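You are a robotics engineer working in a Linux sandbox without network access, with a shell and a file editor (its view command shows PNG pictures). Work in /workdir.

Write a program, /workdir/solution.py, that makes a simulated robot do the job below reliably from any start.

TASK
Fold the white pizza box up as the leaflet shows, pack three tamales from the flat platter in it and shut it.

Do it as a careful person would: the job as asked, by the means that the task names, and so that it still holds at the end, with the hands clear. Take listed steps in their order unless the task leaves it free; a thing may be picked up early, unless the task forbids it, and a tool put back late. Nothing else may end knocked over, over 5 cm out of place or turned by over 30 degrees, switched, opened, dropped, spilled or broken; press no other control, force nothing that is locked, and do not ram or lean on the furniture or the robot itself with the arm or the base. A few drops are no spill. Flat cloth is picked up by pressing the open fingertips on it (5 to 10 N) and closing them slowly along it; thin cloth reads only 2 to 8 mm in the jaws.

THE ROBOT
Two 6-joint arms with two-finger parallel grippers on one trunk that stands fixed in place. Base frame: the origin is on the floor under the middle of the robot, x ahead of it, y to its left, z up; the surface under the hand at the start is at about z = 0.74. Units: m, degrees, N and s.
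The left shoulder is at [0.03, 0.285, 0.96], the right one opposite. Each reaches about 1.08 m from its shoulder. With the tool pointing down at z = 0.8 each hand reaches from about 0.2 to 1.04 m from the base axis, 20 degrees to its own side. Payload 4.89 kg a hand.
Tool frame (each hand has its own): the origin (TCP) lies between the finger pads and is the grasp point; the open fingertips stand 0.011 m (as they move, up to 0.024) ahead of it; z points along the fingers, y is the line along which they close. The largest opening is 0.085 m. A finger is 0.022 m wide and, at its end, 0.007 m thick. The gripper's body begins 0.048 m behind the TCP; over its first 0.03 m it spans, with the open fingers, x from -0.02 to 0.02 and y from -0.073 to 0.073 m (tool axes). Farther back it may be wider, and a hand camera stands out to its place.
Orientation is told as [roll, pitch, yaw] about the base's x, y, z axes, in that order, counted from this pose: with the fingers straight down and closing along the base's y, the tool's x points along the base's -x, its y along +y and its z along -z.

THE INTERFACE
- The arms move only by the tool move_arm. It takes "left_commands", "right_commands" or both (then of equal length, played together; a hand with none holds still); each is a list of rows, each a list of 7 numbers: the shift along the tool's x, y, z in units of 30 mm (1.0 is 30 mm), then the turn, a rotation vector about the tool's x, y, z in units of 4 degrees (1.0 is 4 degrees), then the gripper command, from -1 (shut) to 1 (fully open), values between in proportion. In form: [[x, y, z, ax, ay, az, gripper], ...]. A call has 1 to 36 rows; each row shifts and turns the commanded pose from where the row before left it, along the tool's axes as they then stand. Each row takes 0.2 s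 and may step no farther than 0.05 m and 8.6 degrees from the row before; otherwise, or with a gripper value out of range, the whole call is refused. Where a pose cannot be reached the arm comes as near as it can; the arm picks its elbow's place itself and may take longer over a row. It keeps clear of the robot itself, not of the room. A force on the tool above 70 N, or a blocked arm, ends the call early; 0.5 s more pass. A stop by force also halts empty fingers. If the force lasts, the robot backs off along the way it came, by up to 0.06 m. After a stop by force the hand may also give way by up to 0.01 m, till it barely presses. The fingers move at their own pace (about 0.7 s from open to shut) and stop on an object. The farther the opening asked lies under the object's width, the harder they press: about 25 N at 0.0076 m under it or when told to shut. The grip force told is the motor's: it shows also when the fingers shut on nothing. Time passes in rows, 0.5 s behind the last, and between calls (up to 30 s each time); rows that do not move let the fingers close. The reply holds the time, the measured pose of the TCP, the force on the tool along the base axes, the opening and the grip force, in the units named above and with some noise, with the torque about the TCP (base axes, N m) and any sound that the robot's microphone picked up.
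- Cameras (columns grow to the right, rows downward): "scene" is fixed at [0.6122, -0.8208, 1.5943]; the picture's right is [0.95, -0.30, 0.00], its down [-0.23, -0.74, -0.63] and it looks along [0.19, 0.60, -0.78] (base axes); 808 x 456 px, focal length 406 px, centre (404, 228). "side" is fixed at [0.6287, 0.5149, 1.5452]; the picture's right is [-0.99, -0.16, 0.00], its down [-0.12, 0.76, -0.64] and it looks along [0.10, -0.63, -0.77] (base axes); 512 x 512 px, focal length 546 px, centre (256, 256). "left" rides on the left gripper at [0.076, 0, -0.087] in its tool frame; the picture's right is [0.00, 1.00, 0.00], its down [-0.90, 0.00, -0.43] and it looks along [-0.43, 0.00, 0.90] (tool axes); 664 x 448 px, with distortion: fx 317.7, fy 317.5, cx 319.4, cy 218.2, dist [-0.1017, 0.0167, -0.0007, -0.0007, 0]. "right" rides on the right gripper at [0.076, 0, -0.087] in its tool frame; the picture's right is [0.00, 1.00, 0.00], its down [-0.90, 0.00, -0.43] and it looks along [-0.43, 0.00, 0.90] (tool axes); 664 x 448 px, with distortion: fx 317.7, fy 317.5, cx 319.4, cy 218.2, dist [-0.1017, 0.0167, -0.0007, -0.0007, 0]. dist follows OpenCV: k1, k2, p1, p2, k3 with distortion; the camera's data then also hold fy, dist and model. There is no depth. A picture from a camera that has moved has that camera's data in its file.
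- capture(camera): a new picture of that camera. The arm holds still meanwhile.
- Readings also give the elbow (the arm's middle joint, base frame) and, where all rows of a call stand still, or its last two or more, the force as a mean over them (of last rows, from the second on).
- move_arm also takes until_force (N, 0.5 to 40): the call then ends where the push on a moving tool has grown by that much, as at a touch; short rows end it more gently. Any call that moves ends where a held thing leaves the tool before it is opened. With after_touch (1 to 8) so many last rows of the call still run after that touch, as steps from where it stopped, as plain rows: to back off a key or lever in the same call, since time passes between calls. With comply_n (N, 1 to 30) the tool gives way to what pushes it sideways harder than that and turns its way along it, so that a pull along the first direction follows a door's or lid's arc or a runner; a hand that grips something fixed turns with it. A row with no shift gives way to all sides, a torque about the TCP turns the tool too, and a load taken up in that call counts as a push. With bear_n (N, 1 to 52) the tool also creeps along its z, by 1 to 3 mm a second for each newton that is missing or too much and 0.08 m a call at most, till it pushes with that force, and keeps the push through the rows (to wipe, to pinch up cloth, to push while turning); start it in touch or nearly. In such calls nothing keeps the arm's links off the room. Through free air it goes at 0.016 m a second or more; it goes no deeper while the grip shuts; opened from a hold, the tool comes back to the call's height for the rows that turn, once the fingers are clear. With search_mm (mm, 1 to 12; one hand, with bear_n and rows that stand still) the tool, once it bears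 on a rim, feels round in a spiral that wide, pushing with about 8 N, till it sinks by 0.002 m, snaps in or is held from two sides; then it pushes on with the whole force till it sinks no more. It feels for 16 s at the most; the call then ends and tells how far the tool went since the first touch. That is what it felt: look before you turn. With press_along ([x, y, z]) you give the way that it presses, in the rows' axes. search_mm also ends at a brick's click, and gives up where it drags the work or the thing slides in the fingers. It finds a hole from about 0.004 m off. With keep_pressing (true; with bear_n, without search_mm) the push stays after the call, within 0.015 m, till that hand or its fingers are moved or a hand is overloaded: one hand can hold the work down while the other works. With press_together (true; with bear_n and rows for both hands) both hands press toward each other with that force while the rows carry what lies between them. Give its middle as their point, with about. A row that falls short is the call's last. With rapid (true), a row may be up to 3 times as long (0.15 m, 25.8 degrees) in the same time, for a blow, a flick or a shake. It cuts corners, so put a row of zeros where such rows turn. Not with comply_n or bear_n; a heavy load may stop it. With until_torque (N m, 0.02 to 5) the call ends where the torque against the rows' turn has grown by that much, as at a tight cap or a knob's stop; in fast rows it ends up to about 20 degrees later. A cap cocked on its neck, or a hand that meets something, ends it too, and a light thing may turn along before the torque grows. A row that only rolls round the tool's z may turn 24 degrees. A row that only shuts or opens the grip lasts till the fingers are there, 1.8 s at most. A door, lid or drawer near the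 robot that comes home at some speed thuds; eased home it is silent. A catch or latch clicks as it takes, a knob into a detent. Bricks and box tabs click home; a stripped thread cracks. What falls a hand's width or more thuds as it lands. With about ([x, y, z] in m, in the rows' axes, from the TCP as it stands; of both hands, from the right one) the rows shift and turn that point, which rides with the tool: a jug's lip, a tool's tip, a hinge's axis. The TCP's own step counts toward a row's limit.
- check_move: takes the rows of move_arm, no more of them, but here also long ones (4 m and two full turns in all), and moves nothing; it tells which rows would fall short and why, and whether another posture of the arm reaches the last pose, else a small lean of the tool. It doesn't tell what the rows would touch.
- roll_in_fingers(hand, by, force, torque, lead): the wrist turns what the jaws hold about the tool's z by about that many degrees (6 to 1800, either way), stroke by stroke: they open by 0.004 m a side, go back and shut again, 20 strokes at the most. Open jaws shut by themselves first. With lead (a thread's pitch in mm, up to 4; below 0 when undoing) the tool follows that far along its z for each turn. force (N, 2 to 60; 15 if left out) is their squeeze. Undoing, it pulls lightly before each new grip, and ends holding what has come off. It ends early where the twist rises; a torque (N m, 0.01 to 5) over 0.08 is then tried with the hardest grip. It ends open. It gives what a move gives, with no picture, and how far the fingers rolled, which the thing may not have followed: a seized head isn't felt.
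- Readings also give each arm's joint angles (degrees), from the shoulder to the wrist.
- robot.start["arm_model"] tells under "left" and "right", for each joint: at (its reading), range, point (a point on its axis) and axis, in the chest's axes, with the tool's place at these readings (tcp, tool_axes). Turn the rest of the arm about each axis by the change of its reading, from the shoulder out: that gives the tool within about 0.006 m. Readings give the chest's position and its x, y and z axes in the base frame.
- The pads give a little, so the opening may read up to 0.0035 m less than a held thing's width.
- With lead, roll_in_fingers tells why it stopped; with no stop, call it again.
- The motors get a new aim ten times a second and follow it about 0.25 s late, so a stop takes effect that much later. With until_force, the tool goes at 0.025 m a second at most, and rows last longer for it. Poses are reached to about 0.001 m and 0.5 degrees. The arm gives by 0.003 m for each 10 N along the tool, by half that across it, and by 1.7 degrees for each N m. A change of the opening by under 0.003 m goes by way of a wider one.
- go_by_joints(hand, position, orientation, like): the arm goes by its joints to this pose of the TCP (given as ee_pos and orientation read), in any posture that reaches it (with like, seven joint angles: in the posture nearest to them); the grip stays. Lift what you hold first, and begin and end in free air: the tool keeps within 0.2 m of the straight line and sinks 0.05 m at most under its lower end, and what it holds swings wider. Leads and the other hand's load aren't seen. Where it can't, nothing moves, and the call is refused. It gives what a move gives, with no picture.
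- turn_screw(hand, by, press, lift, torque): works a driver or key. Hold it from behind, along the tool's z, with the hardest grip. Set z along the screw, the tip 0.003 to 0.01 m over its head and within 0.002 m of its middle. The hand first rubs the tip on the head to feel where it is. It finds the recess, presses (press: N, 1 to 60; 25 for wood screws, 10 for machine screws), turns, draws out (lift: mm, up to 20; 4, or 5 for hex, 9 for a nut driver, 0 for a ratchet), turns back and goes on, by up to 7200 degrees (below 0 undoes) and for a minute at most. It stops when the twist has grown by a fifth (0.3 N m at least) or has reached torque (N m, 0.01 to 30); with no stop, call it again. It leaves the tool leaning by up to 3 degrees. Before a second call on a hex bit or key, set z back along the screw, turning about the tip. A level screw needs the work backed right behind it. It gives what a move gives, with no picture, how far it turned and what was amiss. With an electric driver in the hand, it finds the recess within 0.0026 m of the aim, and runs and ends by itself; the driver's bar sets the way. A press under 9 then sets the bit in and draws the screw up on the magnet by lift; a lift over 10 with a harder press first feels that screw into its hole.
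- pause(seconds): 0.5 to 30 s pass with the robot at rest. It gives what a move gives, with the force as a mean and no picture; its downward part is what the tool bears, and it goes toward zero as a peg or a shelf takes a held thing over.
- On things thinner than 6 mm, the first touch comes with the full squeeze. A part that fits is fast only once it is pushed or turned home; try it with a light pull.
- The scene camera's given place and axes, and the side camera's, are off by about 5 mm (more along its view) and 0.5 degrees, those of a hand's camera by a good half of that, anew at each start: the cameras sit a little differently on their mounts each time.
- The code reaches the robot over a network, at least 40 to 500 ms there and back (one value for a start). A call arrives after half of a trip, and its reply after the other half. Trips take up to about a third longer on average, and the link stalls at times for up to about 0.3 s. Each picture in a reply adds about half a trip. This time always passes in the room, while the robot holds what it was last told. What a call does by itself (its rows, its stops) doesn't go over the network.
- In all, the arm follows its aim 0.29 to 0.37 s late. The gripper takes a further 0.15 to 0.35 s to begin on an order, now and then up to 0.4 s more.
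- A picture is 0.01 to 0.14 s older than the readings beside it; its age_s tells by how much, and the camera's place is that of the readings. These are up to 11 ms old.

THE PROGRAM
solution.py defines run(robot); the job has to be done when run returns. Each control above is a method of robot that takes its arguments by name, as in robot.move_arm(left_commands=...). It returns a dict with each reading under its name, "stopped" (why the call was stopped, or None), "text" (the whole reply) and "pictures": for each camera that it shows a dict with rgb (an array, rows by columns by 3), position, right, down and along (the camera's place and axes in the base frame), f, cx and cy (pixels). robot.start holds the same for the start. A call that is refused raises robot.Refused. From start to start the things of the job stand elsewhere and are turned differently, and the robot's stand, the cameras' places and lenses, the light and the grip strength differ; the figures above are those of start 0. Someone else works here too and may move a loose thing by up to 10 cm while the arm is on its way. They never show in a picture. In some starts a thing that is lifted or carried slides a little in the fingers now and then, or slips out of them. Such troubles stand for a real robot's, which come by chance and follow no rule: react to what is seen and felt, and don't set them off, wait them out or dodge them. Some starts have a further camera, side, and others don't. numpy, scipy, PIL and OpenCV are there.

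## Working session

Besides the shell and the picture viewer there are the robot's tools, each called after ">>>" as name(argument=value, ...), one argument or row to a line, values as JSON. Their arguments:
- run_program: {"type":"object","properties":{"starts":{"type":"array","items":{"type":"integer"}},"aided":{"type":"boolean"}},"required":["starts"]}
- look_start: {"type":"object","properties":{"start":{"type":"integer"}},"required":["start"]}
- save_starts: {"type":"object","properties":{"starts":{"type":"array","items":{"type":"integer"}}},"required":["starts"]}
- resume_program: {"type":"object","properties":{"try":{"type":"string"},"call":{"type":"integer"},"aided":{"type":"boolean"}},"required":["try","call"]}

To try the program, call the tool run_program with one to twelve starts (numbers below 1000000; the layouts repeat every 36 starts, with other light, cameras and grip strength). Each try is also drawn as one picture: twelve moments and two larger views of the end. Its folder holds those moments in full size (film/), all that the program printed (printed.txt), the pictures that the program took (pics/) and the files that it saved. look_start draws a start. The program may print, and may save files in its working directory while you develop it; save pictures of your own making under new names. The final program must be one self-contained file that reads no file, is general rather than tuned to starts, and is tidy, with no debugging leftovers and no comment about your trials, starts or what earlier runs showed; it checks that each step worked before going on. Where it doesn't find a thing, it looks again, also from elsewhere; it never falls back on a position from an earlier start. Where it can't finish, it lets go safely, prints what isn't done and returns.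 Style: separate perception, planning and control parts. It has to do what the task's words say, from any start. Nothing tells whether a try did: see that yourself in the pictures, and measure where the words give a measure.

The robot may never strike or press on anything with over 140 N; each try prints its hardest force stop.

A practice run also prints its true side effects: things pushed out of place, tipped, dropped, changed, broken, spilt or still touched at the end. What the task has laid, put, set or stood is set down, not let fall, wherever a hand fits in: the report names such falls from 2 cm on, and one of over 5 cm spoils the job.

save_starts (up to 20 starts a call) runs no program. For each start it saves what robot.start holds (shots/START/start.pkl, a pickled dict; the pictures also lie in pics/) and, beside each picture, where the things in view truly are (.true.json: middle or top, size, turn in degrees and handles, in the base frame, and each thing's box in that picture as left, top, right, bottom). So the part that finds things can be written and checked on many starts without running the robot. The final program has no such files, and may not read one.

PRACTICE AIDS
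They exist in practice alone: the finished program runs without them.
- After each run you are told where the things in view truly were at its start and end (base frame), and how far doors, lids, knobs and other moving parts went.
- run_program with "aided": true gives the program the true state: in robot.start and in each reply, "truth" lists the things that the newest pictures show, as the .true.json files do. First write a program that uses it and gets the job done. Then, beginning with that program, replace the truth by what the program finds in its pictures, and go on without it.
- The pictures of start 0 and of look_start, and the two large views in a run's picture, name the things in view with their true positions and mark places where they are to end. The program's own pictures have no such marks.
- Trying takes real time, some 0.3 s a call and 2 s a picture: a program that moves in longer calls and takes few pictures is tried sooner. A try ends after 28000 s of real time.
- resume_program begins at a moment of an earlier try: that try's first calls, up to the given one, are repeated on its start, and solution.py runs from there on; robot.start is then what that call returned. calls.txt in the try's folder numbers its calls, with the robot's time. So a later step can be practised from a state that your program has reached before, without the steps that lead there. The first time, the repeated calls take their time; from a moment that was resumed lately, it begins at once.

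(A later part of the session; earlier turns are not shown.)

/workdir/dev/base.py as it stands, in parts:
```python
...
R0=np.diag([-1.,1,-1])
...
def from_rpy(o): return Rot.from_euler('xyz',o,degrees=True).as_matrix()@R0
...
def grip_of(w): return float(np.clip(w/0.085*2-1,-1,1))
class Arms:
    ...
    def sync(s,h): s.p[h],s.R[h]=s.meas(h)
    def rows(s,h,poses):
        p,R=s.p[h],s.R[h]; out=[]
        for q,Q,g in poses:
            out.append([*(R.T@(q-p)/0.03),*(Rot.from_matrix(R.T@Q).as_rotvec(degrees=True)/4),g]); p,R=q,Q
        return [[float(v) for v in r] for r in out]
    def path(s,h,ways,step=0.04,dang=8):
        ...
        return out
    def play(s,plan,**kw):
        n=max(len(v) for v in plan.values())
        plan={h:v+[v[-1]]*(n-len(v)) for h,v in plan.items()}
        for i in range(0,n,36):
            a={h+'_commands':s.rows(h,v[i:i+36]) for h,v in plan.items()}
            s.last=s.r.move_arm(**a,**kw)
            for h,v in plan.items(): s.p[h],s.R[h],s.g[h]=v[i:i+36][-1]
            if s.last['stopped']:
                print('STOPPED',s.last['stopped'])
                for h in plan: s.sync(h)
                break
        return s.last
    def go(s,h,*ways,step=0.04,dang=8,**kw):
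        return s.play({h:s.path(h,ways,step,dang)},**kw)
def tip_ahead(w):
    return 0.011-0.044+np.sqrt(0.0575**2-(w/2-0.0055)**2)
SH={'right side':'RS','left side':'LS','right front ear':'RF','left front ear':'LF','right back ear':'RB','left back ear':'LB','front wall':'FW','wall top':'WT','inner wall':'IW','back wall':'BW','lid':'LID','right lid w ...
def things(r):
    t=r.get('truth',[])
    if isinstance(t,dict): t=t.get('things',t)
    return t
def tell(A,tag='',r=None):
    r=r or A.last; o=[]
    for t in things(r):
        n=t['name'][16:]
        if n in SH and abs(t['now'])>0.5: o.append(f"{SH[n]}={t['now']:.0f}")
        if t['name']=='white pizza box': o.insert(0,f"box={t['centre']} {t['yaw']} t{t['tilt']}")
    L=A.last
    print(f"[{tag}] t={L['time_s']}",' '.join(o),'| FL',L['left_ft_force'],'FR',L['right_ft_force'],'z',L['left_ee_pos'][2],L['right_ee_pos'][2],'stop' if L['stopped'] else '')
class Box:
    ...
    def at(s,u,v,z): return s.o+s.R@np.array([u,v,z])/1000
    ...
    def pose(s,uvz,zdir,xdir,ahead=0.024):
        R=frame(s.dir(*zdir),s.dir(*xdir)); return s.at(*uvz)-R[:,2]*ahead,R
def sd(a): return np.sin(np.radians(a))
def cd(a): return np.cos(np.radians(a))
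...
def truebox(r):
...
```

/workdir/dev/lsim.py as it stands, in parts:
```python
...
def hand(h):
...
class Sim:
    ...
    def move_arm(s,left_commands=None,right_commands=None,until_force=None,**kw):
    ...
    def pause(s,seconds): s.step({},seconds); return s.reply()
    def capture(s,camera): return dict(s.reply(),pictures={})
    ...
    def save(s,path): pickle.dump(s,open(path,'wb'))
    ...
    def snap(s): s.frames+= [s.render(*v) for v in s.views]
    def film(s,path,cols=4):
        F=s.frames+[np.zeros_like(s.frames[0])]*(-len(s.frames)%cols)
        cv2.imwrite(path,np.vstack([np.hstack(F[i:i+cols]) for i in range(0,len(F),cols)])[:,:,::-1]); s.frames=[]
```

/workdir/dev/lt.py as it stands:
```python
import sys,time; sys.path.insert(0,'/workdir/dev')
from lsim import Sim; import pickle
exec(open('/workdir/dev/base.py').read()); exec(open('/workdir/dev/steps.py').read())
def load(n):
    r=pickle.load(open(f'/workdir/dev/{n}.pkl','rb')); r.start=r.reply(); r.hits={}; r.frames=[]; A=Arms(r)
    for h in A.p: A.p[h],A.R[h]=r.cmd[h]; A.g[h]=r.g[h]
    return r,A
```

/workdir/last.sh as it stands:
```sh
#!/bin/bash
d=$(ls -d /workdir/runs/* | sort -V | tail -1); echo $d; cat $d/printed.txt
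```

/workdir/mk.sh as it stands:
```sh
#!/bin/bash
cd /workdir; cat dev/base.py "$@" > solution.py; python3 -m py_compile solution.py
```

```bash
cd /workdir; python3 - <<'E'
s=open('dev/base.py').read()
old=s[s.index('    def play(s,plan'):s.index('    def go(s,h')]
new='''    def play(s,plan,**kw):
        n=max(len(v) for v in plan.values())
        plan={h:v+[v[-1]]*(n-len(v)) for h,v in plan.items()}
        for i in range(0,n,36):
            a={h+'_commands':s.rows(h,v[i:i+36]) for h,v in plan.items()}
            s.last=s.r.move_arm(**a,**kw)
            for h,v in plan.items(): s.p[h],s.R[h],s.g[h]=v[i:i+36][-1]
            if s.last['stopped']:
                print('STOPPED',s.last['stopped'])
                for h in plan: s.sync(h)
                if 'left the tool' in s.last['stopped']:
                    rest={}
                    for h,v in plan.items():
                        k=i+int(np.argmin([np.linalg.norm(q[0]-s.p[h]) for q in v[i:i+36]])); rest[h]=s.path(h,v[min(k+1,n-1):],0.045)
                    return s.play(rest,**kw)
                break
        return s.last
    def both(s,left,right,step=0.04,**kw):
        return s.play({'left':s.path('left',left,step),'right':s.path('right',right,step)},**kw)
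'''
s=s.replace(old,new)
s=s.replace('''def sd(a)''','''    def hand(s,u,v,z,lean=(0,0),cam=(1,0),w=0.):
        """fingertips' middle at u,v,z (mm), leaning toward lean (deg), camera toward cam, opening w (mm)"""
        p,R=s.pose((u,v,z),(-np.tan(np.radians(lean[0])),-np.tan(np.radians(lean[1])),-1),(*cam,0),tip_ahead(w/1000))
        return p,R,grip_of(w/1000)
def sd(a)''')
open('dev/base.py','w').write(s)
E
cat > dev/steps.py <<'E'
S1=[(None,)]
def where(A): return truebox(A.last)
def fold_flank(A,robot,s,first,hinge,width,vp,vh,over,hold=5):
    """side or wing: s side sign"""
    B=where(A); tip=min(32,width-17); rr=tip+2
    P=lambda u,z: B.hand(s*(hinge+u+11),vp,z)
    H=lambda z,u=0: B.hand(s*(-4+u),vh,z,(0,-28),(0,-1),30)
    A.both([H(90 if first else 20),H(15)],[P(width+7,80),P(width+7,12)])
    A.play({'left':A.path('left',[H(4.5),H(-14)],0.008),'right':A.path('right',[P(width+3.3,0.3)],0.004)})
    r=width-7.5
    A.play({'left':A.path('left',[H(-14,4)],0.002),'right':A.path('right',[P(r,0.3)]+[P(r*cd(a),.5+r*sd(a)) for a in range(7,57,7)],0.007)}); tell(A,'lift')
    A.play({'left':A.path('left',[H(-5,0)],0.004),'right':A.path('right',[P(width-12,width-7),P(width+10,28),P(width+6,3)],0.02)}); tell(A,'rel')
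    B=where(A)
    arc=lambda b:P(rr*cd(b)+1.5*sd(b),1.5+rr*sd(b)-1.5*cd(b))
    A.go('right',*[P(width*cd(a)+1.5*sd(a),np.clip(width*sd(a)-15,3,tip)) for a in range(20,91,10)],*[arc(b) for b in np.linspace(90,over,6)[1:]])
    A.last=robot.pause(seconds=hold); tell(A,'held')
    A.go('right',arc(120),arc(100),P(24,40),P(34,80)); tell(A,'rel')
    if not first: A.go('left',H(8),H(90))
    else: A.go('left',H(20))
def fold_sides(A,robot):
    for s in (1,-1): fold_flank(A,robot,s,s>0,86.5,53.2,35,-35,142)
def fold_wings(A,robot,over=142):
    for s in (1,-1): fold_flank(A,robot,s,s>0,82,45.5,265,195,over)
def ear_path(B,s,e,peak,side=78):
    """s: side sign, e: +1 back, -1 front"""
    out=[]; z=22; hu=86.5+35/np.tan(np.radians(side))
    for phi in list(np.arange(0,peak-8,20))+[peak]:
        n=np.array([cd(phi),sd(phi)]); t=np.array([-sd(phi),cd(phi)])
        c=np.array([hu,88.1])+t*42+n*(1.5+11*abs(n[0])+9*abs(n[1])+(22 if phi==0 else 0))
        out.append((s*c[0],e*c[1]))
    f=lambda c,z:B.hand(c[0],c[1],z)
    return [f(out[0],80)]+[f(c,z) for c in out],f(out[-1],80)
def fold_ears(A,robot,e,peak=142):
    B=where(A); push,hold=('right','left') if e>0 else ('left','right')
    H=lambda z: B.hand(0,-e*15,z,(0,-e*24),(0,-e),30)
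    for s in (1,-1):
        ws,up=ear_path(B,s,e,peak)
        if s==1:
            A.play({hold:A.path(hold,[H(90)]),push:A.path(push,[ws[0]])})
            A.go(hold,H(15),H(-2),step=0.025)
        A.go(push,ws[0],*S1,*ws[1:],*S1*4,step=0.03); tell(A,'ear')
        A.go(push,up); tell(A,'rel')
    if e>0: A.go(hold,H(8),H(90))
def front_up(A,robot):
    B=where(A); L=111
    H=lambda z: B.hand(0,15,z,(0,24),(0,1),30)
    P=lambda d,z: B.hand(0,-(91.6+d+11),z,cam=(0,-1))
    A.both([P(L+7,80),P(L+7,12),P(L+3,0.3)],[H(-8)],step=0.04)
    r=L-4.5
    A.go('left',P(r,0.3),*[P(r*cd(a),.5+r*sd(a)) for a in (3,6,10,15,20,26,32,38,44,50,56)],step=0.012); tell(A,'lift')
    A.go('left',P(L-15,L*0.75),P(L+10,50),step=0.03); tell(A,'rel')
def front_roll(A,robot,w=45,lean=30):
    B=where(A); L=111
    def F(v,z,a,side,w=w):
        """tip corner of the fingers at v,z; side: offset along closing axis from the middle (mm)"""
        return B.hand(0,v-side*cd(a),z-side*sd(a),(0,-a),(1,0),w)
    back=w/2+7
    A.go('left',F(-91.6-L-8,45,0,back),F(-91.6-L-6,22,0,back))
    A.go('left',*[F(-91.6-L*cd(a)-2,L*sd(a)-18,0,back) for a in range(22,91,8)],F(-93,92,0,back),*S1,step=0.03); tell(A,'up')
    for b in (20,40,60,75,90):
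        A.go('left',F(-91.6+42*sd(b)-1.5*cd(b),53+42*cd(b)+5*sd(b),lean*min(1,b/60),back),step=0.03); tell(A,f'roll{b}')
    for a,z in ((lean,33),(lean*0.6,28),(lean*0.3,23),(0,20)):
        A.go('left',F(-94,z,a,-w/2),step=0.03); tell(A,f'down{a}')
    for ww in (33,21,9):
        A.go('left',F(-94,20,0,-ww/2,A.opening if 0 else ww+12),F(-94,20,0,-ww/2,ww)); tell(A,f'pinch{ww}')
    A.go('left',F(-88.3,20,0,0,5),*S1); tell(A,'pinched')
    A.go('left',F(-88.3,20,0,0,25),*S1*2,F(-88.3,80,0,0,25)); tell(A,'open')
E
cat > dev/t1.py <<'E'
exec(open('/workdir/dev/lt.py').read())
t=time.time(); r=Sim(); A=Arms(r)
fold_sides(A,r); r.save('dev/s1.pkl'); print(r.hits,time.time()-t)
fold_ears(A,r,1); fold_ears(A,r,-1); r.snap(); print(r.hits,time.time()-t)
r.save('dev/s2.pkl'); r.hits={}
r.views=[(-20,15,(0,-80,60),1.3)]; r.every=1.5
front_up(A,r); r.save('dev/s3.pkl'); front_roll(A,r); r.snap(); print(r.hits); r.film('pics/a.png',5); r.every=None; r.save('dev/s4.pkl')
E
python3 dev/t1.py
```

```text
[lift] t=7.6 box=[0.721, -0.17, 0.741] -179 t0 RS=55 | FL [12.6, 0.8, 36.3] FR [-12.0, -2.3, 10.0] z 0.7689 0.8087 
[rel] t=9.2 box=[0.721, -0.17, 0.741] -179 t0 RS=23 | FL [0.8, 0.7, 21.5] FR [0.0, 0.0, 0.0] z 0.769 0.7673 
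[held] t=17.4 box=[0.724, -0.17, 0.741] -179 t0 RS=126 RB=-5 RF=-5 | FL [3.2, 0.9, 21.5] FR [-11.7, -1.2, 9.1] z 0.7689 0.7934 
[rel] t=19.0 box=[0.724, -0.17, 0.741] -179 t0 RS=76 | FL [3.0, 0.9, 21.5] FR [0.0, 0.0, 0.0] z 0.7689 0.8441 
[lift] t=26.6 box=[0.723, -0.17, 0.741] -179 t0 RS=74 LS=55 | FL [-12.6, 0.5, 36.3] FR [12.0, -2.1, 10.0] z 0.7689 0.8087 
[rel] t=28.2 box=[0.723, -0.17, 0.741] -179 t0 RS=73 LS=23 | FL [-0.9, 0.7, 21.5] FR [0.0, 0.0, 0.0] z 0.769 0.7673 
[held] t=36.4 box=[0.72, -0.17, 0.741] -180 t0 RS=73 LS=126 LB=-5 LF=-5 | FL [-2.8, 0.7, 21.5] FR [11.4, -0.6, 9.2] z 0.7689 0.7934 
[rel] t=38.0 box=[0.72, -0.17, 0.741] -180 t0 RS=73 LS=76 | FL [-2.7, 0.7, 21.5] FR [0.0, 0.0, 0.0] z 0.7689 0.8441 
{} 9.86581015586853
[ear] t=46.8 box=[0.72, -0.17, 0.741] -180 t0 RS=74 LS=73 RB=141 | FL [0.0, -0.0, 15.4] FR [0.3, -1.4, 0.3] z 0.769 0.7864 
[rel] t=47.8 box=[0.72, -0.17, 0.741] -180 t0 RS=69 LS=73 RB=78 | FL [0.0, -0.0, 15.4] FR [0.0, 0.0, 0.0] z 0.769 0.844 
[ear] t=52.8 box=[0.72, -0.17, 0.741] -180 t0 RS=70 LS=74 RB=78 LB=141 | FL [-0.0, -0.0, 15.4] FR [-0.3, -1.4, 0.3] z 0.769 0.7864 
[rel] t=53.8 box=[0.72, -0.17, 0.741] -180 t0 RS=71 LS=69 RB=77 LB=78 | FL [0.0, -0.0, 15.4] FR [0.0, 0.0, 0.0] z 0.769 0.844 
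[ear] t=63.4 box=[0.72, -0.17, 0.741] -180 t0 RS=74 LS=71 RB=77 RF=141 LB=77 | FL [0.3, 1.4, 0.3] FR [0.0, -0.0, 15.4] z 0.7864 0.769 
[rel] t=64.4 box=[0.72, -0.17, 0.741] -180 t0 RS=69 LS=71 RB=77 RF=78 LB=77 | FL [0.0, 0.0, 0.0] FR [0.0, -0.0, 15.4] z 0.844 0.769 
[ear] t=69.4 box=[0.72, -0.17, 0.741] -180 t0 RS=70 LS=74 RB=77 RF=78 LB=77 LF=142 | FL [-0.3, 1.4, 0.3] FR [0.0, -0.0, 15.4] z 0.7864 0.769 
[rel] t=70.4 box=[0.72, -0.17, 0.741] -180 t0 RS=71 LS=69 RB=77 RF=78 LB=77 LF=78 | FL [0.0, 0.0, 0.0] FR [0.0, -0.0, 15.4] z 0.844 0.769 
{('right_backa', 'right back ear0'): np.float64(2.0), ('right_backa', 'left back ear0'): np.float64(2.5), ('left_backb', 'right front ear0'): np.float64(2.0), ('left_backb', 'left front ear0'): np.float64(2.0)} 16.35481905937195
[lift] t=77.0 box=[0.72, -0.171, 0.741] -180 t0 RS=72 LS=71 RB=77 RF=77 LB=77 LF=78 FW=44 WT=12 IW=11 | FL [0.0, 5.0, 3.7] FR [0.0, -1.7, 25.3] z 0.8552 0.769 
[rel] t=78.4 box=[0.72, -0.17, 0.741] -180 t0 RS=72 LS=71 RB=77 RF=77 LB=77 LF=77 FW=16 | FL [0.0, 0.0, 0.0] FR [0.0, -1.7, 25.3] z 0.8144 0.769 
[up] t=84.4 box=[0.72, -0.173, 0.741] -180 t0 RS=72 LS=72 RB=77 RF=88 LB=77 LF=88 FW=85 WT=7 IW=6 | FL [0.0, 1.9, 1.3] FR [0.0, -4.1, 25.2] z 0.8547 0.769 
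[roll20] t=85.4 box=[0.72, -0.173, 0.741] -180 t0 RS=72 LS=72 RB=77 RF=94 LB=77 LF=94 FW=92 WT=7 IW=6 | FL [0.0, 2.6, -0.5] FR [0.0, -4.1, 25.2] z 0.8504 0.769 
[roll40] t=86.4 box=[0.72, -0.173, 0.741] -180 t0 RS=72 LS=72 RB=76 RF=111 LB=77 LF=110 FW=97 WT=11 IW=9 | FL [0.0, 3.1, 3.5] FR [0.0, -4.0, 25.2] z 0.8411 0.769 
[roll60] t=87.4 box=[0.72, -0.177, 0.741] -180 t0 RS=65 LS=65 RB=76 RF=119 LB=77 LF=119 FW=103 WT=11 IW=9 | FL [-0.0, 2.4, 6.3] FR [0.0, -2.9, 24.4] z 0.8263 0.769 
[roll75] t=88.2 box=[0.72, -0.178, 0.741] -180 t0 RS=63 LS=63 RB=76 RF=124 LB=77 LF=124 FW=106 WT=14 IW=12 | FL [-0.0, 1.9, 11.1] FR [0.0, -2.6, 25.3] z 0.8198 0.769 
[roll90] t=89.0 box=[0.72, -0.18, 0.741] -180 t0 RS=53 LS=53 RB=76 RF=128 LB=76 LF=128 FW=112 WT=12 IW=9 | FL [0.0, 2.0, 13.2] FR [0.0, -2.1, 25.3] z 0.8103 0.769 
[down30] t=89.8 box=[0.72, -0.18, 0.741] -180 t0 RS=51 LS=51 RB=76 RF=127 LB=76 LF=127 FW=113 WT=11 IW=8 | FL [-0.0, 2.2, 11.3] FR [0.0, -2.0, 25.3] z 0.8101 0.769 
[down18.0] t=90.8 box=[0.72, -0.182, 0.741] -180 t0 RS=38 LS=38 RB=76 RF=146 LB=76 LF=146 FW=126 WT=5 IW=1 | FL [-0.0, 2.0, 11.2] FR [0.0, -1.7, 25.3] z 0.8027 0.769 
[down9.0] t=91.8 box=[0.72, -0.182, 0.741] -180 t0 RS=30 LS=30 RB=76 RF=148 LB=76 LF=148 FW=132 WT=5 | FL [-0.0, 1.9, 21.6] FR [0.0, -1.7, 25.3] z 0.8014 0.769 
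[down0] t=92.8 box=[0.72, -0.182, 0.741] -180 t0 RS=20 LS=20 RB=76 RF=145 LB=76 LF=145 FW=136 WT=3 | FL [-0.0, 1.7, 32.3] FR [0.0, -1.7, 25.3] z 0.8017 0.769 
[pinch33] t=93.8 box=[0.72, -0.184, 0.741] -180 t0 RS=32 LS=32 RB=76 RF=147 LB=76 LF=147 FW=130 | FL [-0.0, 4.0, 17.9] FR [0.0, -1.5, 25.3] z 0.7943 0.769 
[pinch21] t=94.8 box=[0.72, -0.186, 0.741] -180 t0 RS=47 LS=47 RB=76 RF=124 LB=76 LF=124 FW=114 WT=4 IW=2 | FL [-0.0, 5.6, 6.9] FR [0.0, -1.6, 25.3] z 0.7886 0.769 
[pinch9] t=95.8 box=[0.72, -0.187, 0.741] -180 t0 RS=55 LS=55 RB=76 RF=121 LB=76 LF=121 FW=108 WT=6 IW=6 | FL [-0.0, 1.2, 1.8] FR [0.0, -1.5, 25.3] z 0.7856 0.769 
[pinched] t=96.8 box=[0.72, -0.187, 0.741] -180 t0 RS=57 LS=57 RB=76 RF=122 LB=76 LF=122 FW=108 WT=7 IW=7 | FL [0.0, 1.8, 1.1] FR [0.0, -1.5, 25.3] z 0.7851 0.769 
[open] t=98.4 box=[0.72, -0.189, 0.741] -180 t0 RS=68 LS=68 RB=76 RF=102 LB=76 LF=102 FW=95 WT=3 IW=2 | FL [-0.0, 1.7, -0.5] FR [0.0, -1.6, 25.3] z 0.8436 0.769 
{('left_backb', 'inner wall0'): np.float64(22.2), ('left_backb', 'front wall0'): np.float64(7.4), ('left_folb', 'inner wall0'): np.float64(3.2), ('left_cplb', 'inner wall0'): np.float64(2.3)}
```

View /workdir/pics/all0.png

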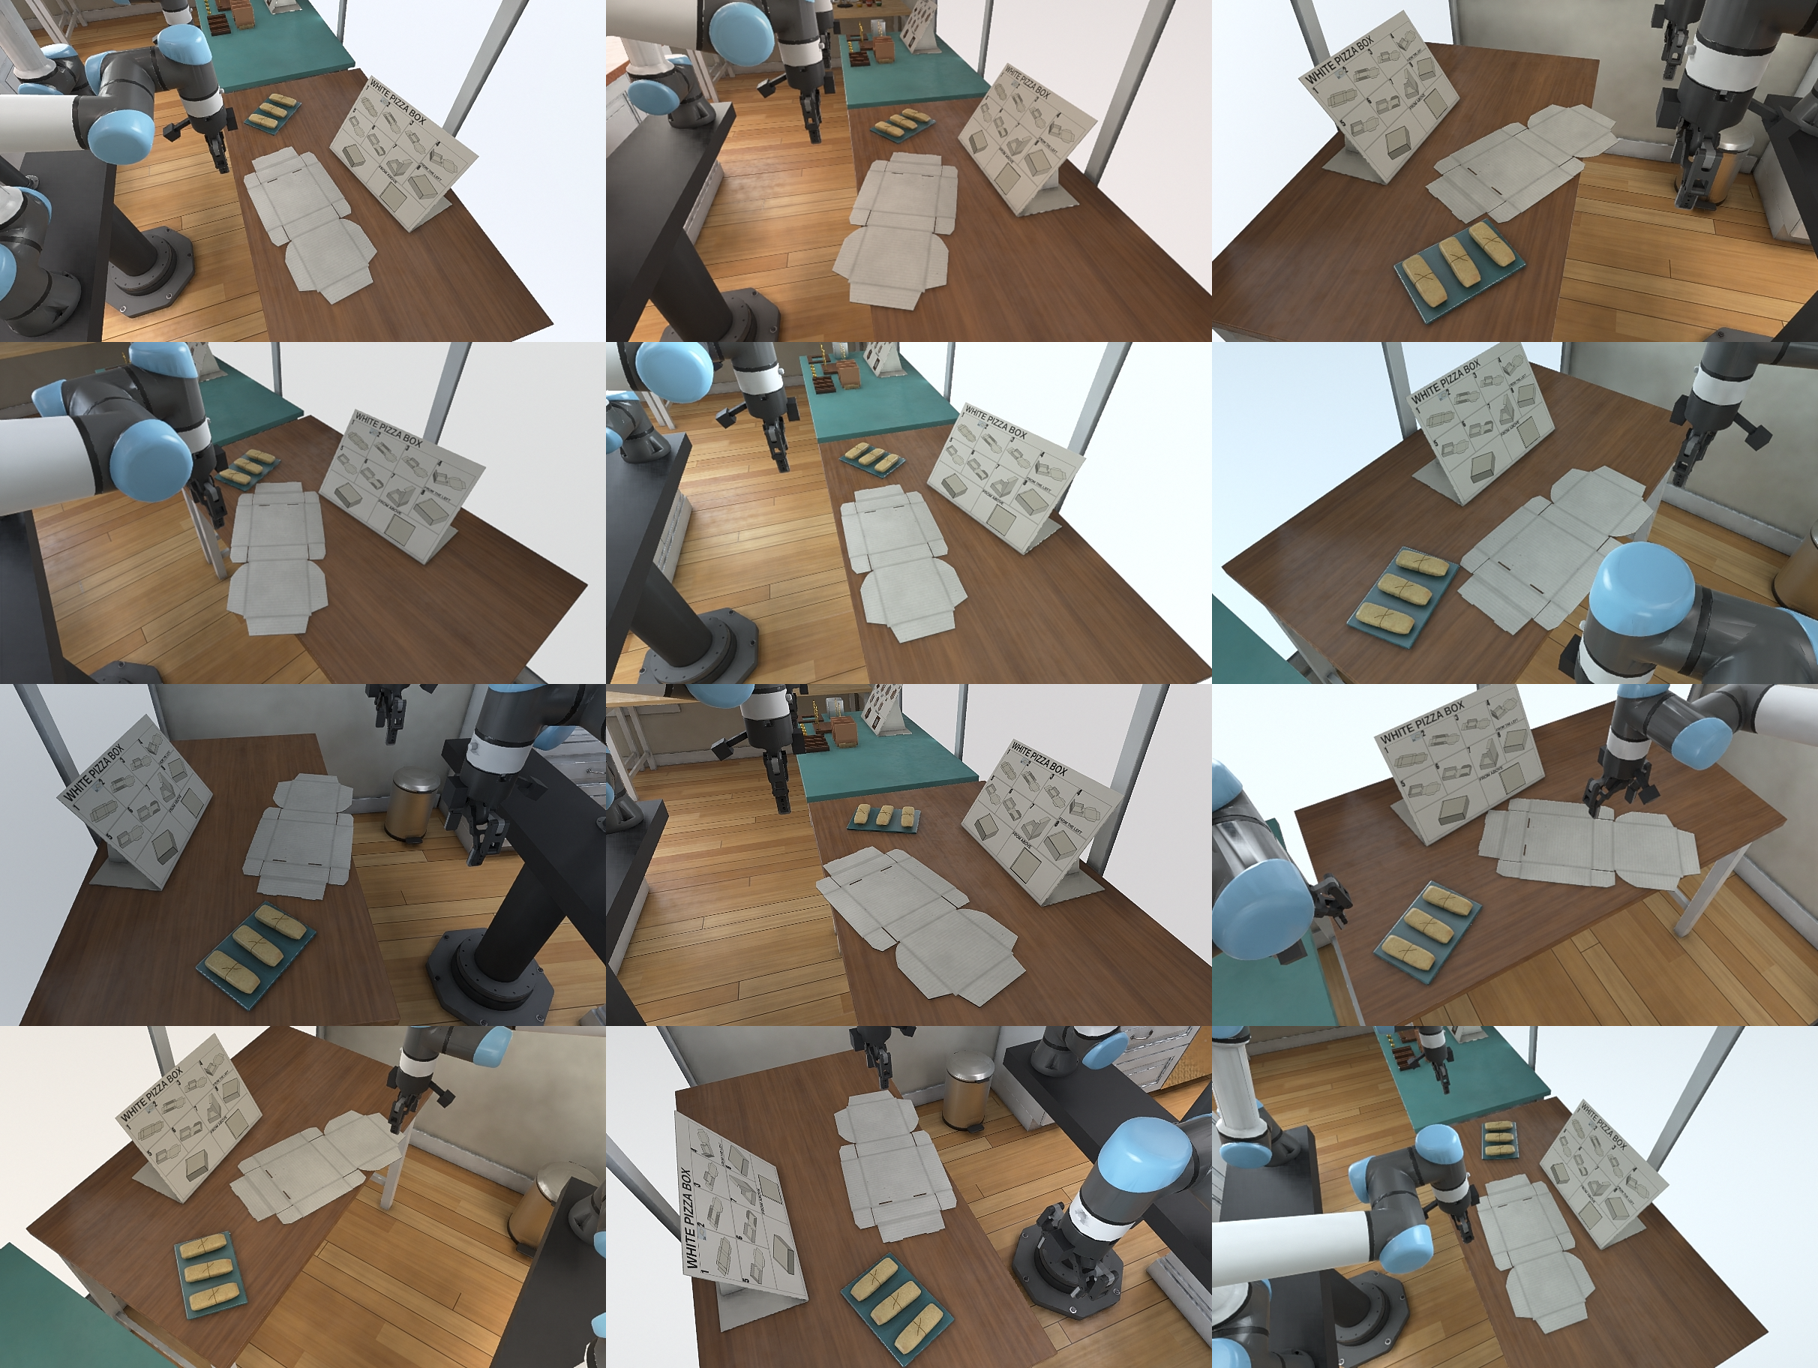

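```bash
cd /workdir; cat >> dev/steps.py <<'E'
def drag(A,robot,c,yaw):
    B=where(A); y0=np.degrees(np.arctan2(B.U[1],B.U[0])); dy=(yaw-y0+180)%360-180
    Lh=lambda B,z:B.hand(0,-110,z,(0,-20),(1,0),0); Rh=lambda B,z:B.hand(0,110,z,(0,10),(1,0),0)
    A.both([Lh(B,60),Lh(B,15)],[Rh(B,60),Rh(B,15)]); A.both([Lh(B,0)],[Rh(B,-2)],step=0.008); tell(A,'press')
    n=int(max(np.linalg.norm(np.array(c)-B.o[:2])/0.012,abs(dy)/4))+1
    Bs=[Box(B.o[:2]+(np.array(c)-B.o[:2])*t,y0+dy*t) for t in np.linspace(0,1,n+1)[1:]]
    A.both([Lh(b,0) for b in Bs],[Rh(b,-2) for b in Bs]); tell(A,'dragged')
    B=Bs[-1]; A.both([Lh(B,12),Lh(B,60)],[Rh(B,12),Rh(B,60)]); tell(A,'up')
E
cat > dev/e5.py <<'E'
def run(robot):
    A=Arms(robot)
    drag(A,robot,(0.71,-0.195),180)
    fold_sides(A,robot); fold_ears(A,robot,1); fold_ears(A,robot,-1); front_up(A,robot)
    B=where(A); L=111; w=45; back=w/2+7
    def F(v,z,a,side,w=w): return B.hand(0,v-side*cd(a),z-side*sd(a),(0,-a),(1,0),w)
    A.go('left',F(-91.6-L-8,55,0,back),F(-91.6-L-6,12,0,back))
    A.go('left',*[F(-91.6-L*cd(a)-2,L*sd(a)-15,0,back) for a in range(16,91,8)],F(-93,100,0,back),*S1,step=0.03); tell(A,'up')
    for v,z in ((-83,100),(-73,98),(-63,94),(-54,88),(-47,79),(-43,68),(-43,58)):
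        A.go('left',F(v,z,min(30,(v+93)*0.7),back),step=0.03); tell(A,f'roll{v},{z}')
    robot.capture(camera='scene'); robot.capture(camera='side'); robot.capture(camera='left'); robot.capture(camera='right')
E
./mk.sh dev/steps.py dev/e5.py; cat > dev/t2.py <<'E'
exec(open('/workdir/dev/lt.py').read()); exec(open('/workdir/dev/e5.py').read())
r=Sim(c=(0.751,-0.257),yaw=-171,edge=0.6); run(r); print(r.hits)
E
python3 dev/t2.py | cut -c1-170 | sed -n '1,3p;20,40p'
```

```text
[press] t=4.4 box=[0.751, -0.257, 0.741] -171 t0 | FL [-0.1, 0.6, 7.8] FR [0.1, -0.5, 9.5] z 0.7675 0.7676 
[dragged] t=6.4 box=[0.712, -0.199, 0.741] -179 t0 | FL [0.9, -2.2, 7.5] FR [2.6, -2.8, 9.6] z 0.7674 0.7677 
[up] t=7.6 box=[0.712, -0.198, 0.741] -179 t0 | FL [0.0, 0.0, 0.0] FR [0.0, 0.0, 0.0] z 0.8226 0.8237 
[lift] t=84.6 box=[0.712, -0.199, 0.741] -179 t0 RS=72 LS=71 RB=77 RF=77 LB=77 LF=77 FW=44 WT=12 IW=11 | FL [-0.2, 5.0, 3.7] FR [0.0, -1.7, 25.3] z 0.8552 0.769 
[rel] t=86.0 box=[0.712, -0.199, 0.741] -179 t0 RS=72 LS=71 RB=77 RF=77 LB=77 LF=77 FW=16 | FL [0.0, 0.0, 0.0] FR [0.0, -1.6, 25.3] z 0.8144 0.769 
[up] t=92.4 box=[0.712, -0.199, 0.741] -179 t0 RS=72 LS=72 RB=76 RF=88 LB=77 LF=88 FW=87 WT=6 IW=5 | FL [-0.0, 1.8, -0.6] FR [0.0, -1.5, 25.2] z 0.8616 0.769 
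[roll-83,100] t=93.2 box=[0.712, -0.199, 0.741] -179 t0 RS=72 LS=72 RB=76 RF=93 LB=77 LF=93 FW=91 WT=6 IW=6 | FL [-0.0, 2.1, -0.5] FR [0.0, -1.5, 25.2] z 0.8579 0.769 
[roll-73,98] t=94.0 box=[0.712, -0.199, 0.741] -179 t0 RS=72 LS=72 RB=76 RF=99 LB=77 LF=99 FW=93 WT=10 IW=8 | FL [-0.1, 2.8, 0.3] FR [0.0, -1.5, 25.2] z 0.8523 0.769 
[roll-63,94] t=94.8 box=[0.712, -0.199, 0.741] -179 t0 RS=72 LS=72 RB=76 RF=113 LB=77 LF=113 FW=98 WT=12 IW=10 | FL [-0.1, 3.3, 2.1] FR [0.0, -1.5, 25.2] z 0.8452 0.769 
[roll-54,88] t=95.6 box=[0.712, -0.202, 0.741] -179 t0 RS=67 LS=67 RB=76 RF=118 LB=77 LF=118 FW=102 WT=13 IW=11 LID=-1 | FL [-0.1, 2.3, 4.8] FR [0.0, -1.3, 25.2] z 0.8369
[roll-47,79] t=96.4 box=[0.712, -0.203, 0.741] -179 t0 RS=66 LS=66 RB=76 RF=121 LB=77 LF=121 FW=103 WT=18 IW=14 | FL [-0.0, 0.9, 8.2] FR [0.0, -1.1, 25.3] z 0.8283 0.769 
[roll-43,68] t=97.2 box=[0.712, -0.204, 0.741] -179 t0 RS=68 LS=68 RB=76 RF=125 LB=77 LF=126 FW=101 WT=38 IW=13 | FL [-0.0, -0.8, 10.4] FR [0.0, -1.0, 25.3] z 0.8187 0.76
[roll-43,58] t=98.0 box=[0.712, -0.204, 0.741] -179 t0 RS=75 LS=75 RB=76 RF=133 LB=77 LF=133 FW=98 WT=58 IW=12 | FL [0.0, -1.7, 13.3] FR [0.0, -1.0, 25.3] z 0.8104 0.769 
{('right_backa', 'right back ear0'): np.float64(2.5), ('right_backa', 'left back ear0'): np.float64(2.0), ('left_backb', 'right front ear0'): np.float64(2.5), ('left_back
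```

>>> run_program(
  starts=[0],
  aided=true,
)

```text
start 0: the program ran to its end; ended at 111 s after 52 calls; force stops 1, the hardest at 70 N; side effects: tamale box is still touched; picture: runs/012_start0/film.png
truly, at the start (base frame, m): white pizza box middle [0.751, -0.257, 0.741], turned -171.0 degrees; tamale middle [0.725, 0.111, 0.759], turned 137.0 degrees; white pizza box inside top [0.751, -0.258, 0.743], turned -171.0 degrees; tamale middle [0.835, 0.214, 0.759], turned 136.0 degrees; tamale middle [0.78, 0.162, 0.759], turned 131.0 degrees; white pizza box right side middle [0.639, -0.274, 0.741], turned to 0.0 degrees (shut 90.0, open 0.0); white pizza box right back ear middle [0.657, -0.39, 0.741], turned to 0.0 degrees (shut 90.0, open 0.0); white pizza box right front ear middle [0.621, -0.158, 0.741], turned to -0.0 degrees (shut 90.0, open 0.0); flat platter middle [0.78, 0.162, 0.744], turned 133.0 degrees; white pizza box back wall middle [0.769, -0.373, 0.741], turned to -0.0 degrees (shut 90.0, open 0.0); white pizza box front wall middle [0.733, -0.14, 0.741], turned to -0.0 degrees (shut 90.0, open 0.0); white pizza box right lid wing middle [0.685, -0.504, 0.741], turned to 0.0 degrees (shut 90.0, open 0.0); white pizza box wall top middle [0.728, -0.11, 0.741], turned to -0.0 degrees (shut 90.0, open 0.0); white pizza box inner wall middle [0.724, -0.081, 0.741], turned to -0.0 degrees (shut 90.0, open 0.0); white pizza box lid middle [0.786, -0.485, 0.741], turned to 0.0 degrees (shut 90.0, open 0.0); white pizza box left side middle [0.863, -0.239, 0.741], turned to 0.0 degrees (shut 90.0, open 0.0)
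truly, at the end (base frame, m): white pizza box middle [0.723, -0.215, 0.741], turned -176.0 degrees; tamale middle [0.694, 0.073, 0.757], turned 142.0 degrees; white pizza box inside top [0.723, -0.216, 0.743], turned -176.0 degrees; tamale middle [0.835, 0.214, 0.759], turned 136.0 degrees; tamale middle [0.78, 0.163, 0.759], turned 131.0 degrees; white pizza box front wall middle [0.714, -0.097, 0.742], turned to 0.7 degrees (shut 90.0, open 0.0); white pizza box right front ear middle [0.647, -0.124, 0.776], turned to 75.0 degrees (shut 90.0, open 0.0); white pizza box wall top middle [0.711, -0.067, 0.742], turned to 0.9 degrees (shut 90.0, open 0.0); white pizza box left side middle [0.818, -0.207, 0.767], turned to 70.1 degrees (shut 90.0, open 0.0); white pizza box back wall middle [0.732, -0.332, 0.741], turned to 0.0 degrees (shut 90.0, open 0.0); white pizza box left back ear middle [0.799, -0.306, 0.776], turned to 73.1 degrees (shut 90.0, open 0.0); white pizza box right side middle [0.628, -0.222, 0.767], turned to 70.4 degrees (shut 90.0, open 0.0); white pizza box right back ear middle [0.662, -0.316, 0.776], turned to 74.4 degrees (shut 90.0, open 0.0); white pizza box left front ear middle [0.809, -0.09, 0.766], turned to -0.3 degrees (shut 90.0, open 0.0); white pizza box inner wall middle [0.709, -0.038, 0.744], turned to 1.1 degrees (shut 90.0, open 0.0); white pizza box lid middle [0.741, -0.445, 0.741], turned to -0.0 degrees (shut 90.0, open 0.0)
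truly, parts that move: white pizza box right side turns from 90 (shut) to 0 (open) degrees: 0 at the start, 0 to 136.1 on the way, 70.4 at the end; white pizza box right back ear turns from 90 (shut) to 0 (open) degrees: 0 at the start, -3.2 to 141.6 on the way, 74.4 at the end; white pizza box right front ear turns from 90 (shut) to 0 (open) degrees: -0 at the start, -3.2 to 142.5 on the way, 75 at the end; white pizza box back wall turns from 90 (shut) to 0 (open) degrees: -0 at the start, -0 to 0.1 on the way, 0 at the end; white pizza box front wall turns from 90 (shut) to 0 (open) degrees: -0 at the start, -0 to 0.7 on the way, 0.7 at the end; white pizza box right lid wing turns from 90 (shut) to 0 (open) degrees: 0 at the start, 0 to 0.1 on the way, 0.1 at the end; white pizza box wall top turns from 90 (shut) to 0 (open) degrees: -0 at the start, -0 to 1 on the way, 0.9 at the end; white pizza box inner wall turns from 90 (shut) to 0 (open) degrees: -0 at the start, -0 to 1.1 on the way, 1.1 at the end
el] t=73.3 box=[0.723, -0.211, 0.741] -176.0 t0 LB=74 LS=70 RS=71 WT=1 RF=-1 RB=74 | FL [-1.5, 0.5, 17.7] FR [-0.5, 0.2, 0.1] z 0.7685 0.8476 
[ear] t=83.4 box=[0.723, -0.211, 0.741] -176.0 t0 RF=142 RS=77 RB=74 LS=70 LB=73 WT=1 | FL [0.0, 1.2, 0.1] FR [-0.9, 2.9, 17.9] z 0.7863 0.7682 
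[rel] t=84.5 box=[0.723, -0.211, 0.741] -176.0 t0 RF=76 LS=70 LB=73 RB=74 RS=70 WT=1 | FL [0.6, 0.1, 0.8] FR [-2.0, 2.5, 17.1] z 0.8419 0.7682 
[ear] t=86.6 box=[0.723, -0.211, 0.741] -176.0 t0 LS=70 LB=73 RB=74 RS=70 RF=75 WT=1 | FL [0.6, -0.3, -0.8] FR [-2.1, 2.1, 17.7] z 0.842 0.7682 
[rel] t=87.5 box=[0.723, -0.211, 0.741] -176.0 t0 LS=70 LB=73 RB=74 RS=70 RF=75 WT=1 | FL [1.2, 0.0, 0.2] FR [-0.3, 2.3, 17.2] z 0.8615 0.7682 
STOPPED stopped in row 15 (left hand): the force on the tool passed its limit at 70 N (the readings are from after the stop); the commanded pose is now the measured one
[lift] t=96.1 box=[0.723, -0.215, 0.741] -176.0 t0 LS=70 LB=73 RS=70 RB=74 IW=1 WT=1 FW=1 RF=75 | FL [0.1, -0.4, -0.3] FR [0.2, -1.1, 3.8] z 0.853 0.7687 
[rel] t=97.6 box=[0.723, -0.215, 0.741] -176.0 t0 IW=1 LS=70 LB=73 RS=70 RB=74 WT=1 FW=1 RF=75 | FL [-0.2, 0.3, 0.1] FR [-0.6, -1.9, 5.4] z 0.8151 0.7687 
[up] t=104.2 box=[0.723, -0.215, 0.741] -176.0 t0 LS=70 LB=73 RS=70 RB=74 RF=75 FW=1 WT=1 IW=1 | FL [-1.1, 0.8, -0.4] FR [-1.5, -0.9, 5.3] z 0.8623 0.7687 
[roll-83,100] t=105.2 box=[0.723, -0.215, 0.741] -176.0 t0 LS=70 LB=73 RS=70 RB=74 RF=75 FW=1 WT=1 IW=1 | FL [-0.9, 0.4, -0.9] FR [-1.4, -1.1, 5.5] z 0.8584 0.7687 
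[roll-73,98] t=106.1 box=[0.723, -0.215, 0.741] -176.0 t0 LS=70 LB=73 RS=70 RB=74 RF=75 FW=1 WT=1 IW=1 | FL [-0.3, 0.0, 0.0] FR [-2.1, -0.3, 5.1] z 0.852 0.7687 
[roll-63,94] t=107.0 box=[0.723, -0.215, 0.741] -176.0 t0 LS=70 RF=75 LB=73 RS=70 RB=74 FW=1 WT=1 IW=1 | FL [-0.3, -0.1, 0.3] FR [-1.2, -1.0, 4.4] z 0.8451 0.7687 
[roll-54,88] t=107.9 box=[0.723, -0.215, 0.741] -176.0 t0 RF=75 LS=70 FW=1 LB=73 RS=70 RB=74 WT=1 IW=1 | FL [0.4, 0.1, -0.5] FR [-0.9, -1.0, 4.7] z 0.8352 0.7687 
[roll-47,79] t=108.8 box=[0.723, -0.215, 0.741] -176.0 t0 RF=75 FW=1 LS=70 LB=73 RS=70 RB=74 WT=1 IW=1 | FL [-0.4, -0.5, 0.1] FR [-2.9, 0.3, 4.6] z 0.8235 0.7687 
[roll-43,68] t=109.7 box=[0.723, -0.215, 0.741] -176.0 t0 RF=75 FW=1 LS=70 WT=1 LB=73 RS=70 RB=74 IW=1 | FL [1.1, 0.2, -0.3] FR [-1.3, -0.9, 5.0] z 0.8115 0.7687 
[roll-43,58] t=110.6 box=[0.723, -0.215, 0.741] -176.0 t0 FW=1 RF=75 WT=1 LS=70 LB=73 RS=70 RB=74 IW=1 | FL [0.6, -0.9, -0.3] FR [-1.1, -1.0, 4.4] z 0.8015 0.7687
```

```bash
cd /workdir; ./last.sh | head -24 | cut -c1-200; cat runs/012_start0/calls.txt | tr '\n' ';'
```

```text
/workdir/runs/012_start0
[press] t=4.7 box=[0.751, -0.257, 0.741] -171.0 t0 | FL [-0.5, 0.2, 4.9] FR [-4.0, 0.5, 12.5] z 0.7661 0.7665 
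[dragged] t=6.8 box=[0.72, -0.211, 0.741] -177.0 t0 WT=1 | FL [-0.2, -2.3, 5.9] FR [2.1, -5.0, 14.5] z 0.7662 0.7666 
[up] t=8.2 box=[0.72, -0.21, 0.742] -177.0 t0 WT=1 | FL [0.4, -0.4, -0.3] FR [-0.4, -1.1, 1.2] z 0.8224 0.8232 
[lift] t=16.8 box=[0.722, -0.21, 0.741] -176.0 t0 RS=52 WT=1 | FL [3.7, 1.0, 33.8] FR [-14.3, -8.0, 13.4] z 0.7676 0.8059 
STOPPED stopped in row 5 (left hand): the held thing left the tool; the commanded pose is now the measured one
[rel] t=20.5 box=[0.722, -0.211, 0.741] -176.0 t0 RS=22 WT=1 | FL [-2.3, 3.9, 24.7] FR [-0.3, 0.3, 0.2] z 0.7681 0.7676 
[held] t=29.4 box=[0.723, -0.211, 0.741] -176.0 t0 RS=136 RB=-3 RF=-3 WT=1 | FL [-1.5, 2.6, 23.5] FR [-5.3, -1.6, 3.5] z 0.7681 0.7891 
[rel] t=31.1 box=[0.723, -0.211, 0.741] -176.0 t0 RS=79 WT=1 RF=-1 RB=-1 | FL [-0.1, 2.1, 23.4] FR [0.3, 0.3, -0.2] z 0.7681 0.8459 
STOPPED stopped in row 1 (left hand): the held thing left the tool; the commanded pose is now the measured one
[lift] t=42.8 box=[0.723, -0.211, 0.741] -176.0 t0 LS=54 RS=79 WT=1 RF=-1 RB=-1 | FL [-11.1, 3.8, 34.3] FR [8.3, -0.2, 4.9] z 0.7676 0.8088 
[rel] t=44.6 box=[0.723, -0.211, 0.741] -176.0 t0 LS=23 RS=79 WT=1 RF=-1 RB=-1 | FL [-5.0, 2.2, 21.1] FR [-0.1, 0.3, 0.4] z 0.7683 0.7684 
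[held] t=53.5 box=[0.723, -0.211, 0.741] -176.0 t0 LS=134 RS=79 WT=1 RF=-1 RB=-1 | FL [-3.5, -0.4, 20.6] FR [3.7, -1.7, 2.8] z 0.7683 0.7921 
[rel] t=55.2 box=[0.723, -0.211, 0.741] -176.0 t0 LS=78 RS=79 WT=1 RF=-1 RB=-1 | FL [-2.6, 0.6, 20.0] FR [-0.4, -0.3, 0.4] z 0.7683 0.8467 
STOPPED stopped in row 4 (left hand): the held thing left the tool; the commanded pose is now the measured one
[ear] t=65.9 box=[0.723, -0.211, 0.741] -176.0 t0 RB=142 RS=77 LS=78 WT=1 RF=-1 | FL [-1.7, 0.4, 19.3] FR [1.2, -0.8, 0.3] z 0.7685 0.7902 
[rel] t=67.0 box=[0.723, -0.211, 0.741] -176.0 t0 RB=75 LS=78 RS=71 WT=1 RF=-1 | FL [-0.3, 0.4, 19.1] FR [0.3, -0.4, 0.3] z 0.7685 0.8472 
[ear] t=72.2 box=[0.723, -0.211, 0.741] -176.0 t0 LB=139 LS=76 RS=71 WT=1 RB=74 RF=-1 | FL [-0.6, 0.7, 18.6] FR [-0.5, -0.2, 0.1] z 0.7685 0.7891 
[rel] t=73.3 box=[0.723, -0.211, 0.741] -176.0 t0 LB=74 LS=70 RS=71 WT=1 RF=-1 RB=74 | FL [-1.5, 0.5, 17.7] FR [-0.5, 0.2, 0.1] z 0.7685 0.8476 
[ear] t=83.4 box=[0.723, -0.211, 0.741] -176.0 t0 RF=142 RS=77 RB=74 LS=70 LB=73 WT=1 | FL [0.0, 1.2, 0.1] FR [-0.9, 2.9, 17.9] z 0.7863 0.7682 
[rel] t=84.5 box=[0.723, -0.211, 0.741] -176.0 t0 RF=76 LS=70 LB=73 RB=74 RS=70 WT=1 | FL [0.6, 0.1, 0.8] FR [-2.0, 2.5, 17.1] z 0.8419 0.7682 
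[ear] t=86.6 box=[0.723, -0.211, 0.741] -176.0 t0 LS=70 LB=73 RB=74 RS=70 RF=75 WT=1 | FL [0.6, -0.3, -0.8] FR [-2.1, 2.1, 17.7] z 0.842 0.7682 
[rel] t=87.5 box=[0.723, -0.211, 0.741] -176.0 t0 LS=70 LB=73 RB=74 RS=70 RF=75 WT=1 | FL [1.2, 0.0, 0.2] FR [-0.3, 2.3, 17.2] z 0.8615 0.7682 
STOPPED stopped in row 15 (left hand): the force on the tool passed its limit at 70 N (the readings are from after the stop); the commanded pose is now the measured one
1 3.4 s move_arm;2 4.7 s move_arm;3 6.8 s move_arm;4 8.2 s move_arm;5 11.6 s move_arm;6 14.1 s move_arm;7 16.8 s move_arm;8 19.2 s move_arm;9 20.5 s move_arm;10 23.8 s move_arm;11 29.4 s pause;12 31.1 s move_arm;13 32.3 s move_arm;14 33.2 s move_arm;15 36.8 s move_arm;16 40.1 s move_arm;17 42.8 s move_arm;18 44.6 s move_arm;19 47.9 s move_arm;20 53.5 s pause;21 55.2 s move_arm;22 56.5 s move_arm;23 57.6 s move_arm;24 60.5 s move_arm;25 62.0 s move_arm;26 65.9 s move_arm;27 67.0 s move_arm;28 72.2 s move_arm;29 73.3 s move_arm;30 74.9 s move_arm;31 78.0 s move_arm;32 79.5 s move_arm;33 83.4 s move_arm;34 84.5 s move_arm;35 86.6 s move_arm;36 87.5 s move_arm;37 91.3 s move_arm;38 96.1 s move_arm;39 97.6 s move_arm;40 101.1 s move_arm;41 104.2 s move_arm;42 105.2 s move_arm;43 106.1 s move_arm;44 107.0 s move_arm;45 107.9 s move_arm;46 108.8 s move_arm;47 109.7 s move_arm;48 110.6 s move_arm;49 110.7 s capture;50 110.9 s capture;51 111.1 s capture;52 111.3 s capture;
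```

View /workdir/runs/012_start0/film.png

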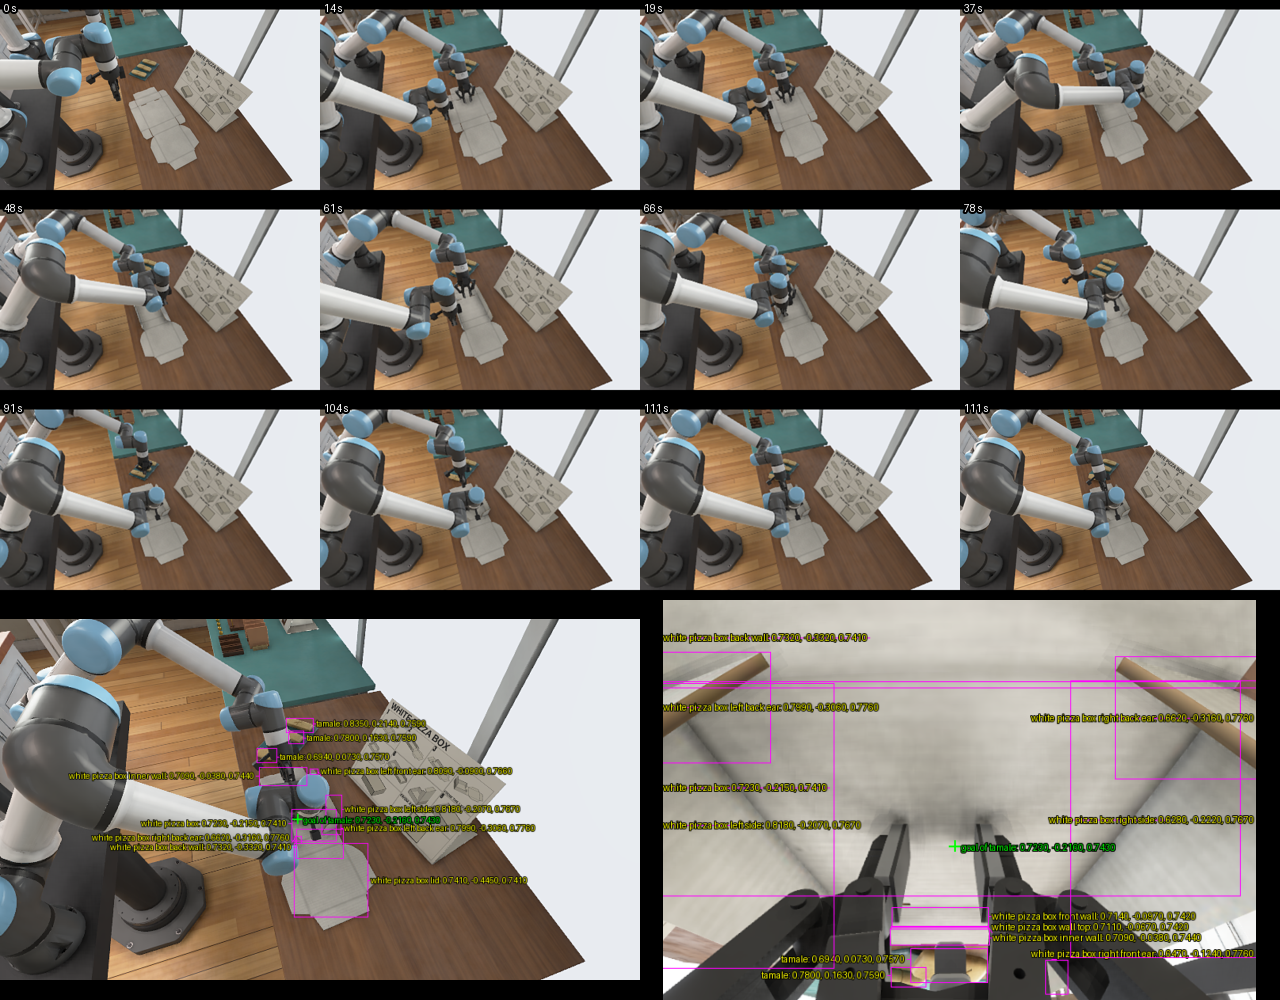

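```bash
cd /workdir; cat > dev/e6.py <<'E'
def run(robot):
    import pickle
    A=Arms(robot); out=[]
    def look():
        for c in('left','right'):
            r=robot.capture(camera=c); out.append((c,r['pictures'][c],{k:v for k,v in A.last.items() if k!='pictures'}))
    A.both([((0.72,0.20,1.12),from_rpy([0,8,0]),1)],[((0.72,-0.25,1.12),from_rpy([0,8,0]),1)],0.05); look()
    B=truebox(A.last); c=B.at(0,60,0)
    A.both([((0.72,c[1]+0.16,1.02),from_rpy([-5,0,0])@R0@from_rpy([0,0,-90]),1)],[((0.72,c[1]-0.16,1.02),from_rpy([5,0,0])@R0@from_rpy([0,0,90]),1)],0.05); look()
    pickle.dump(out,open('survey.pkl','wb'))
    A.go('left',((1.0,-0.3,1.2),)); print(A.last['text']); print({k:v for k,v in A.last.items() if k not in('pictures','truth','text')})
E
sed -i 's/A.go(.left.,((1.0,-0.3,1.2),));/A.go("left",((1.05,0.1,1.2),));/' dev/e6.py; ./mk.sh dev/e6.py
```

```text
(no output)
```

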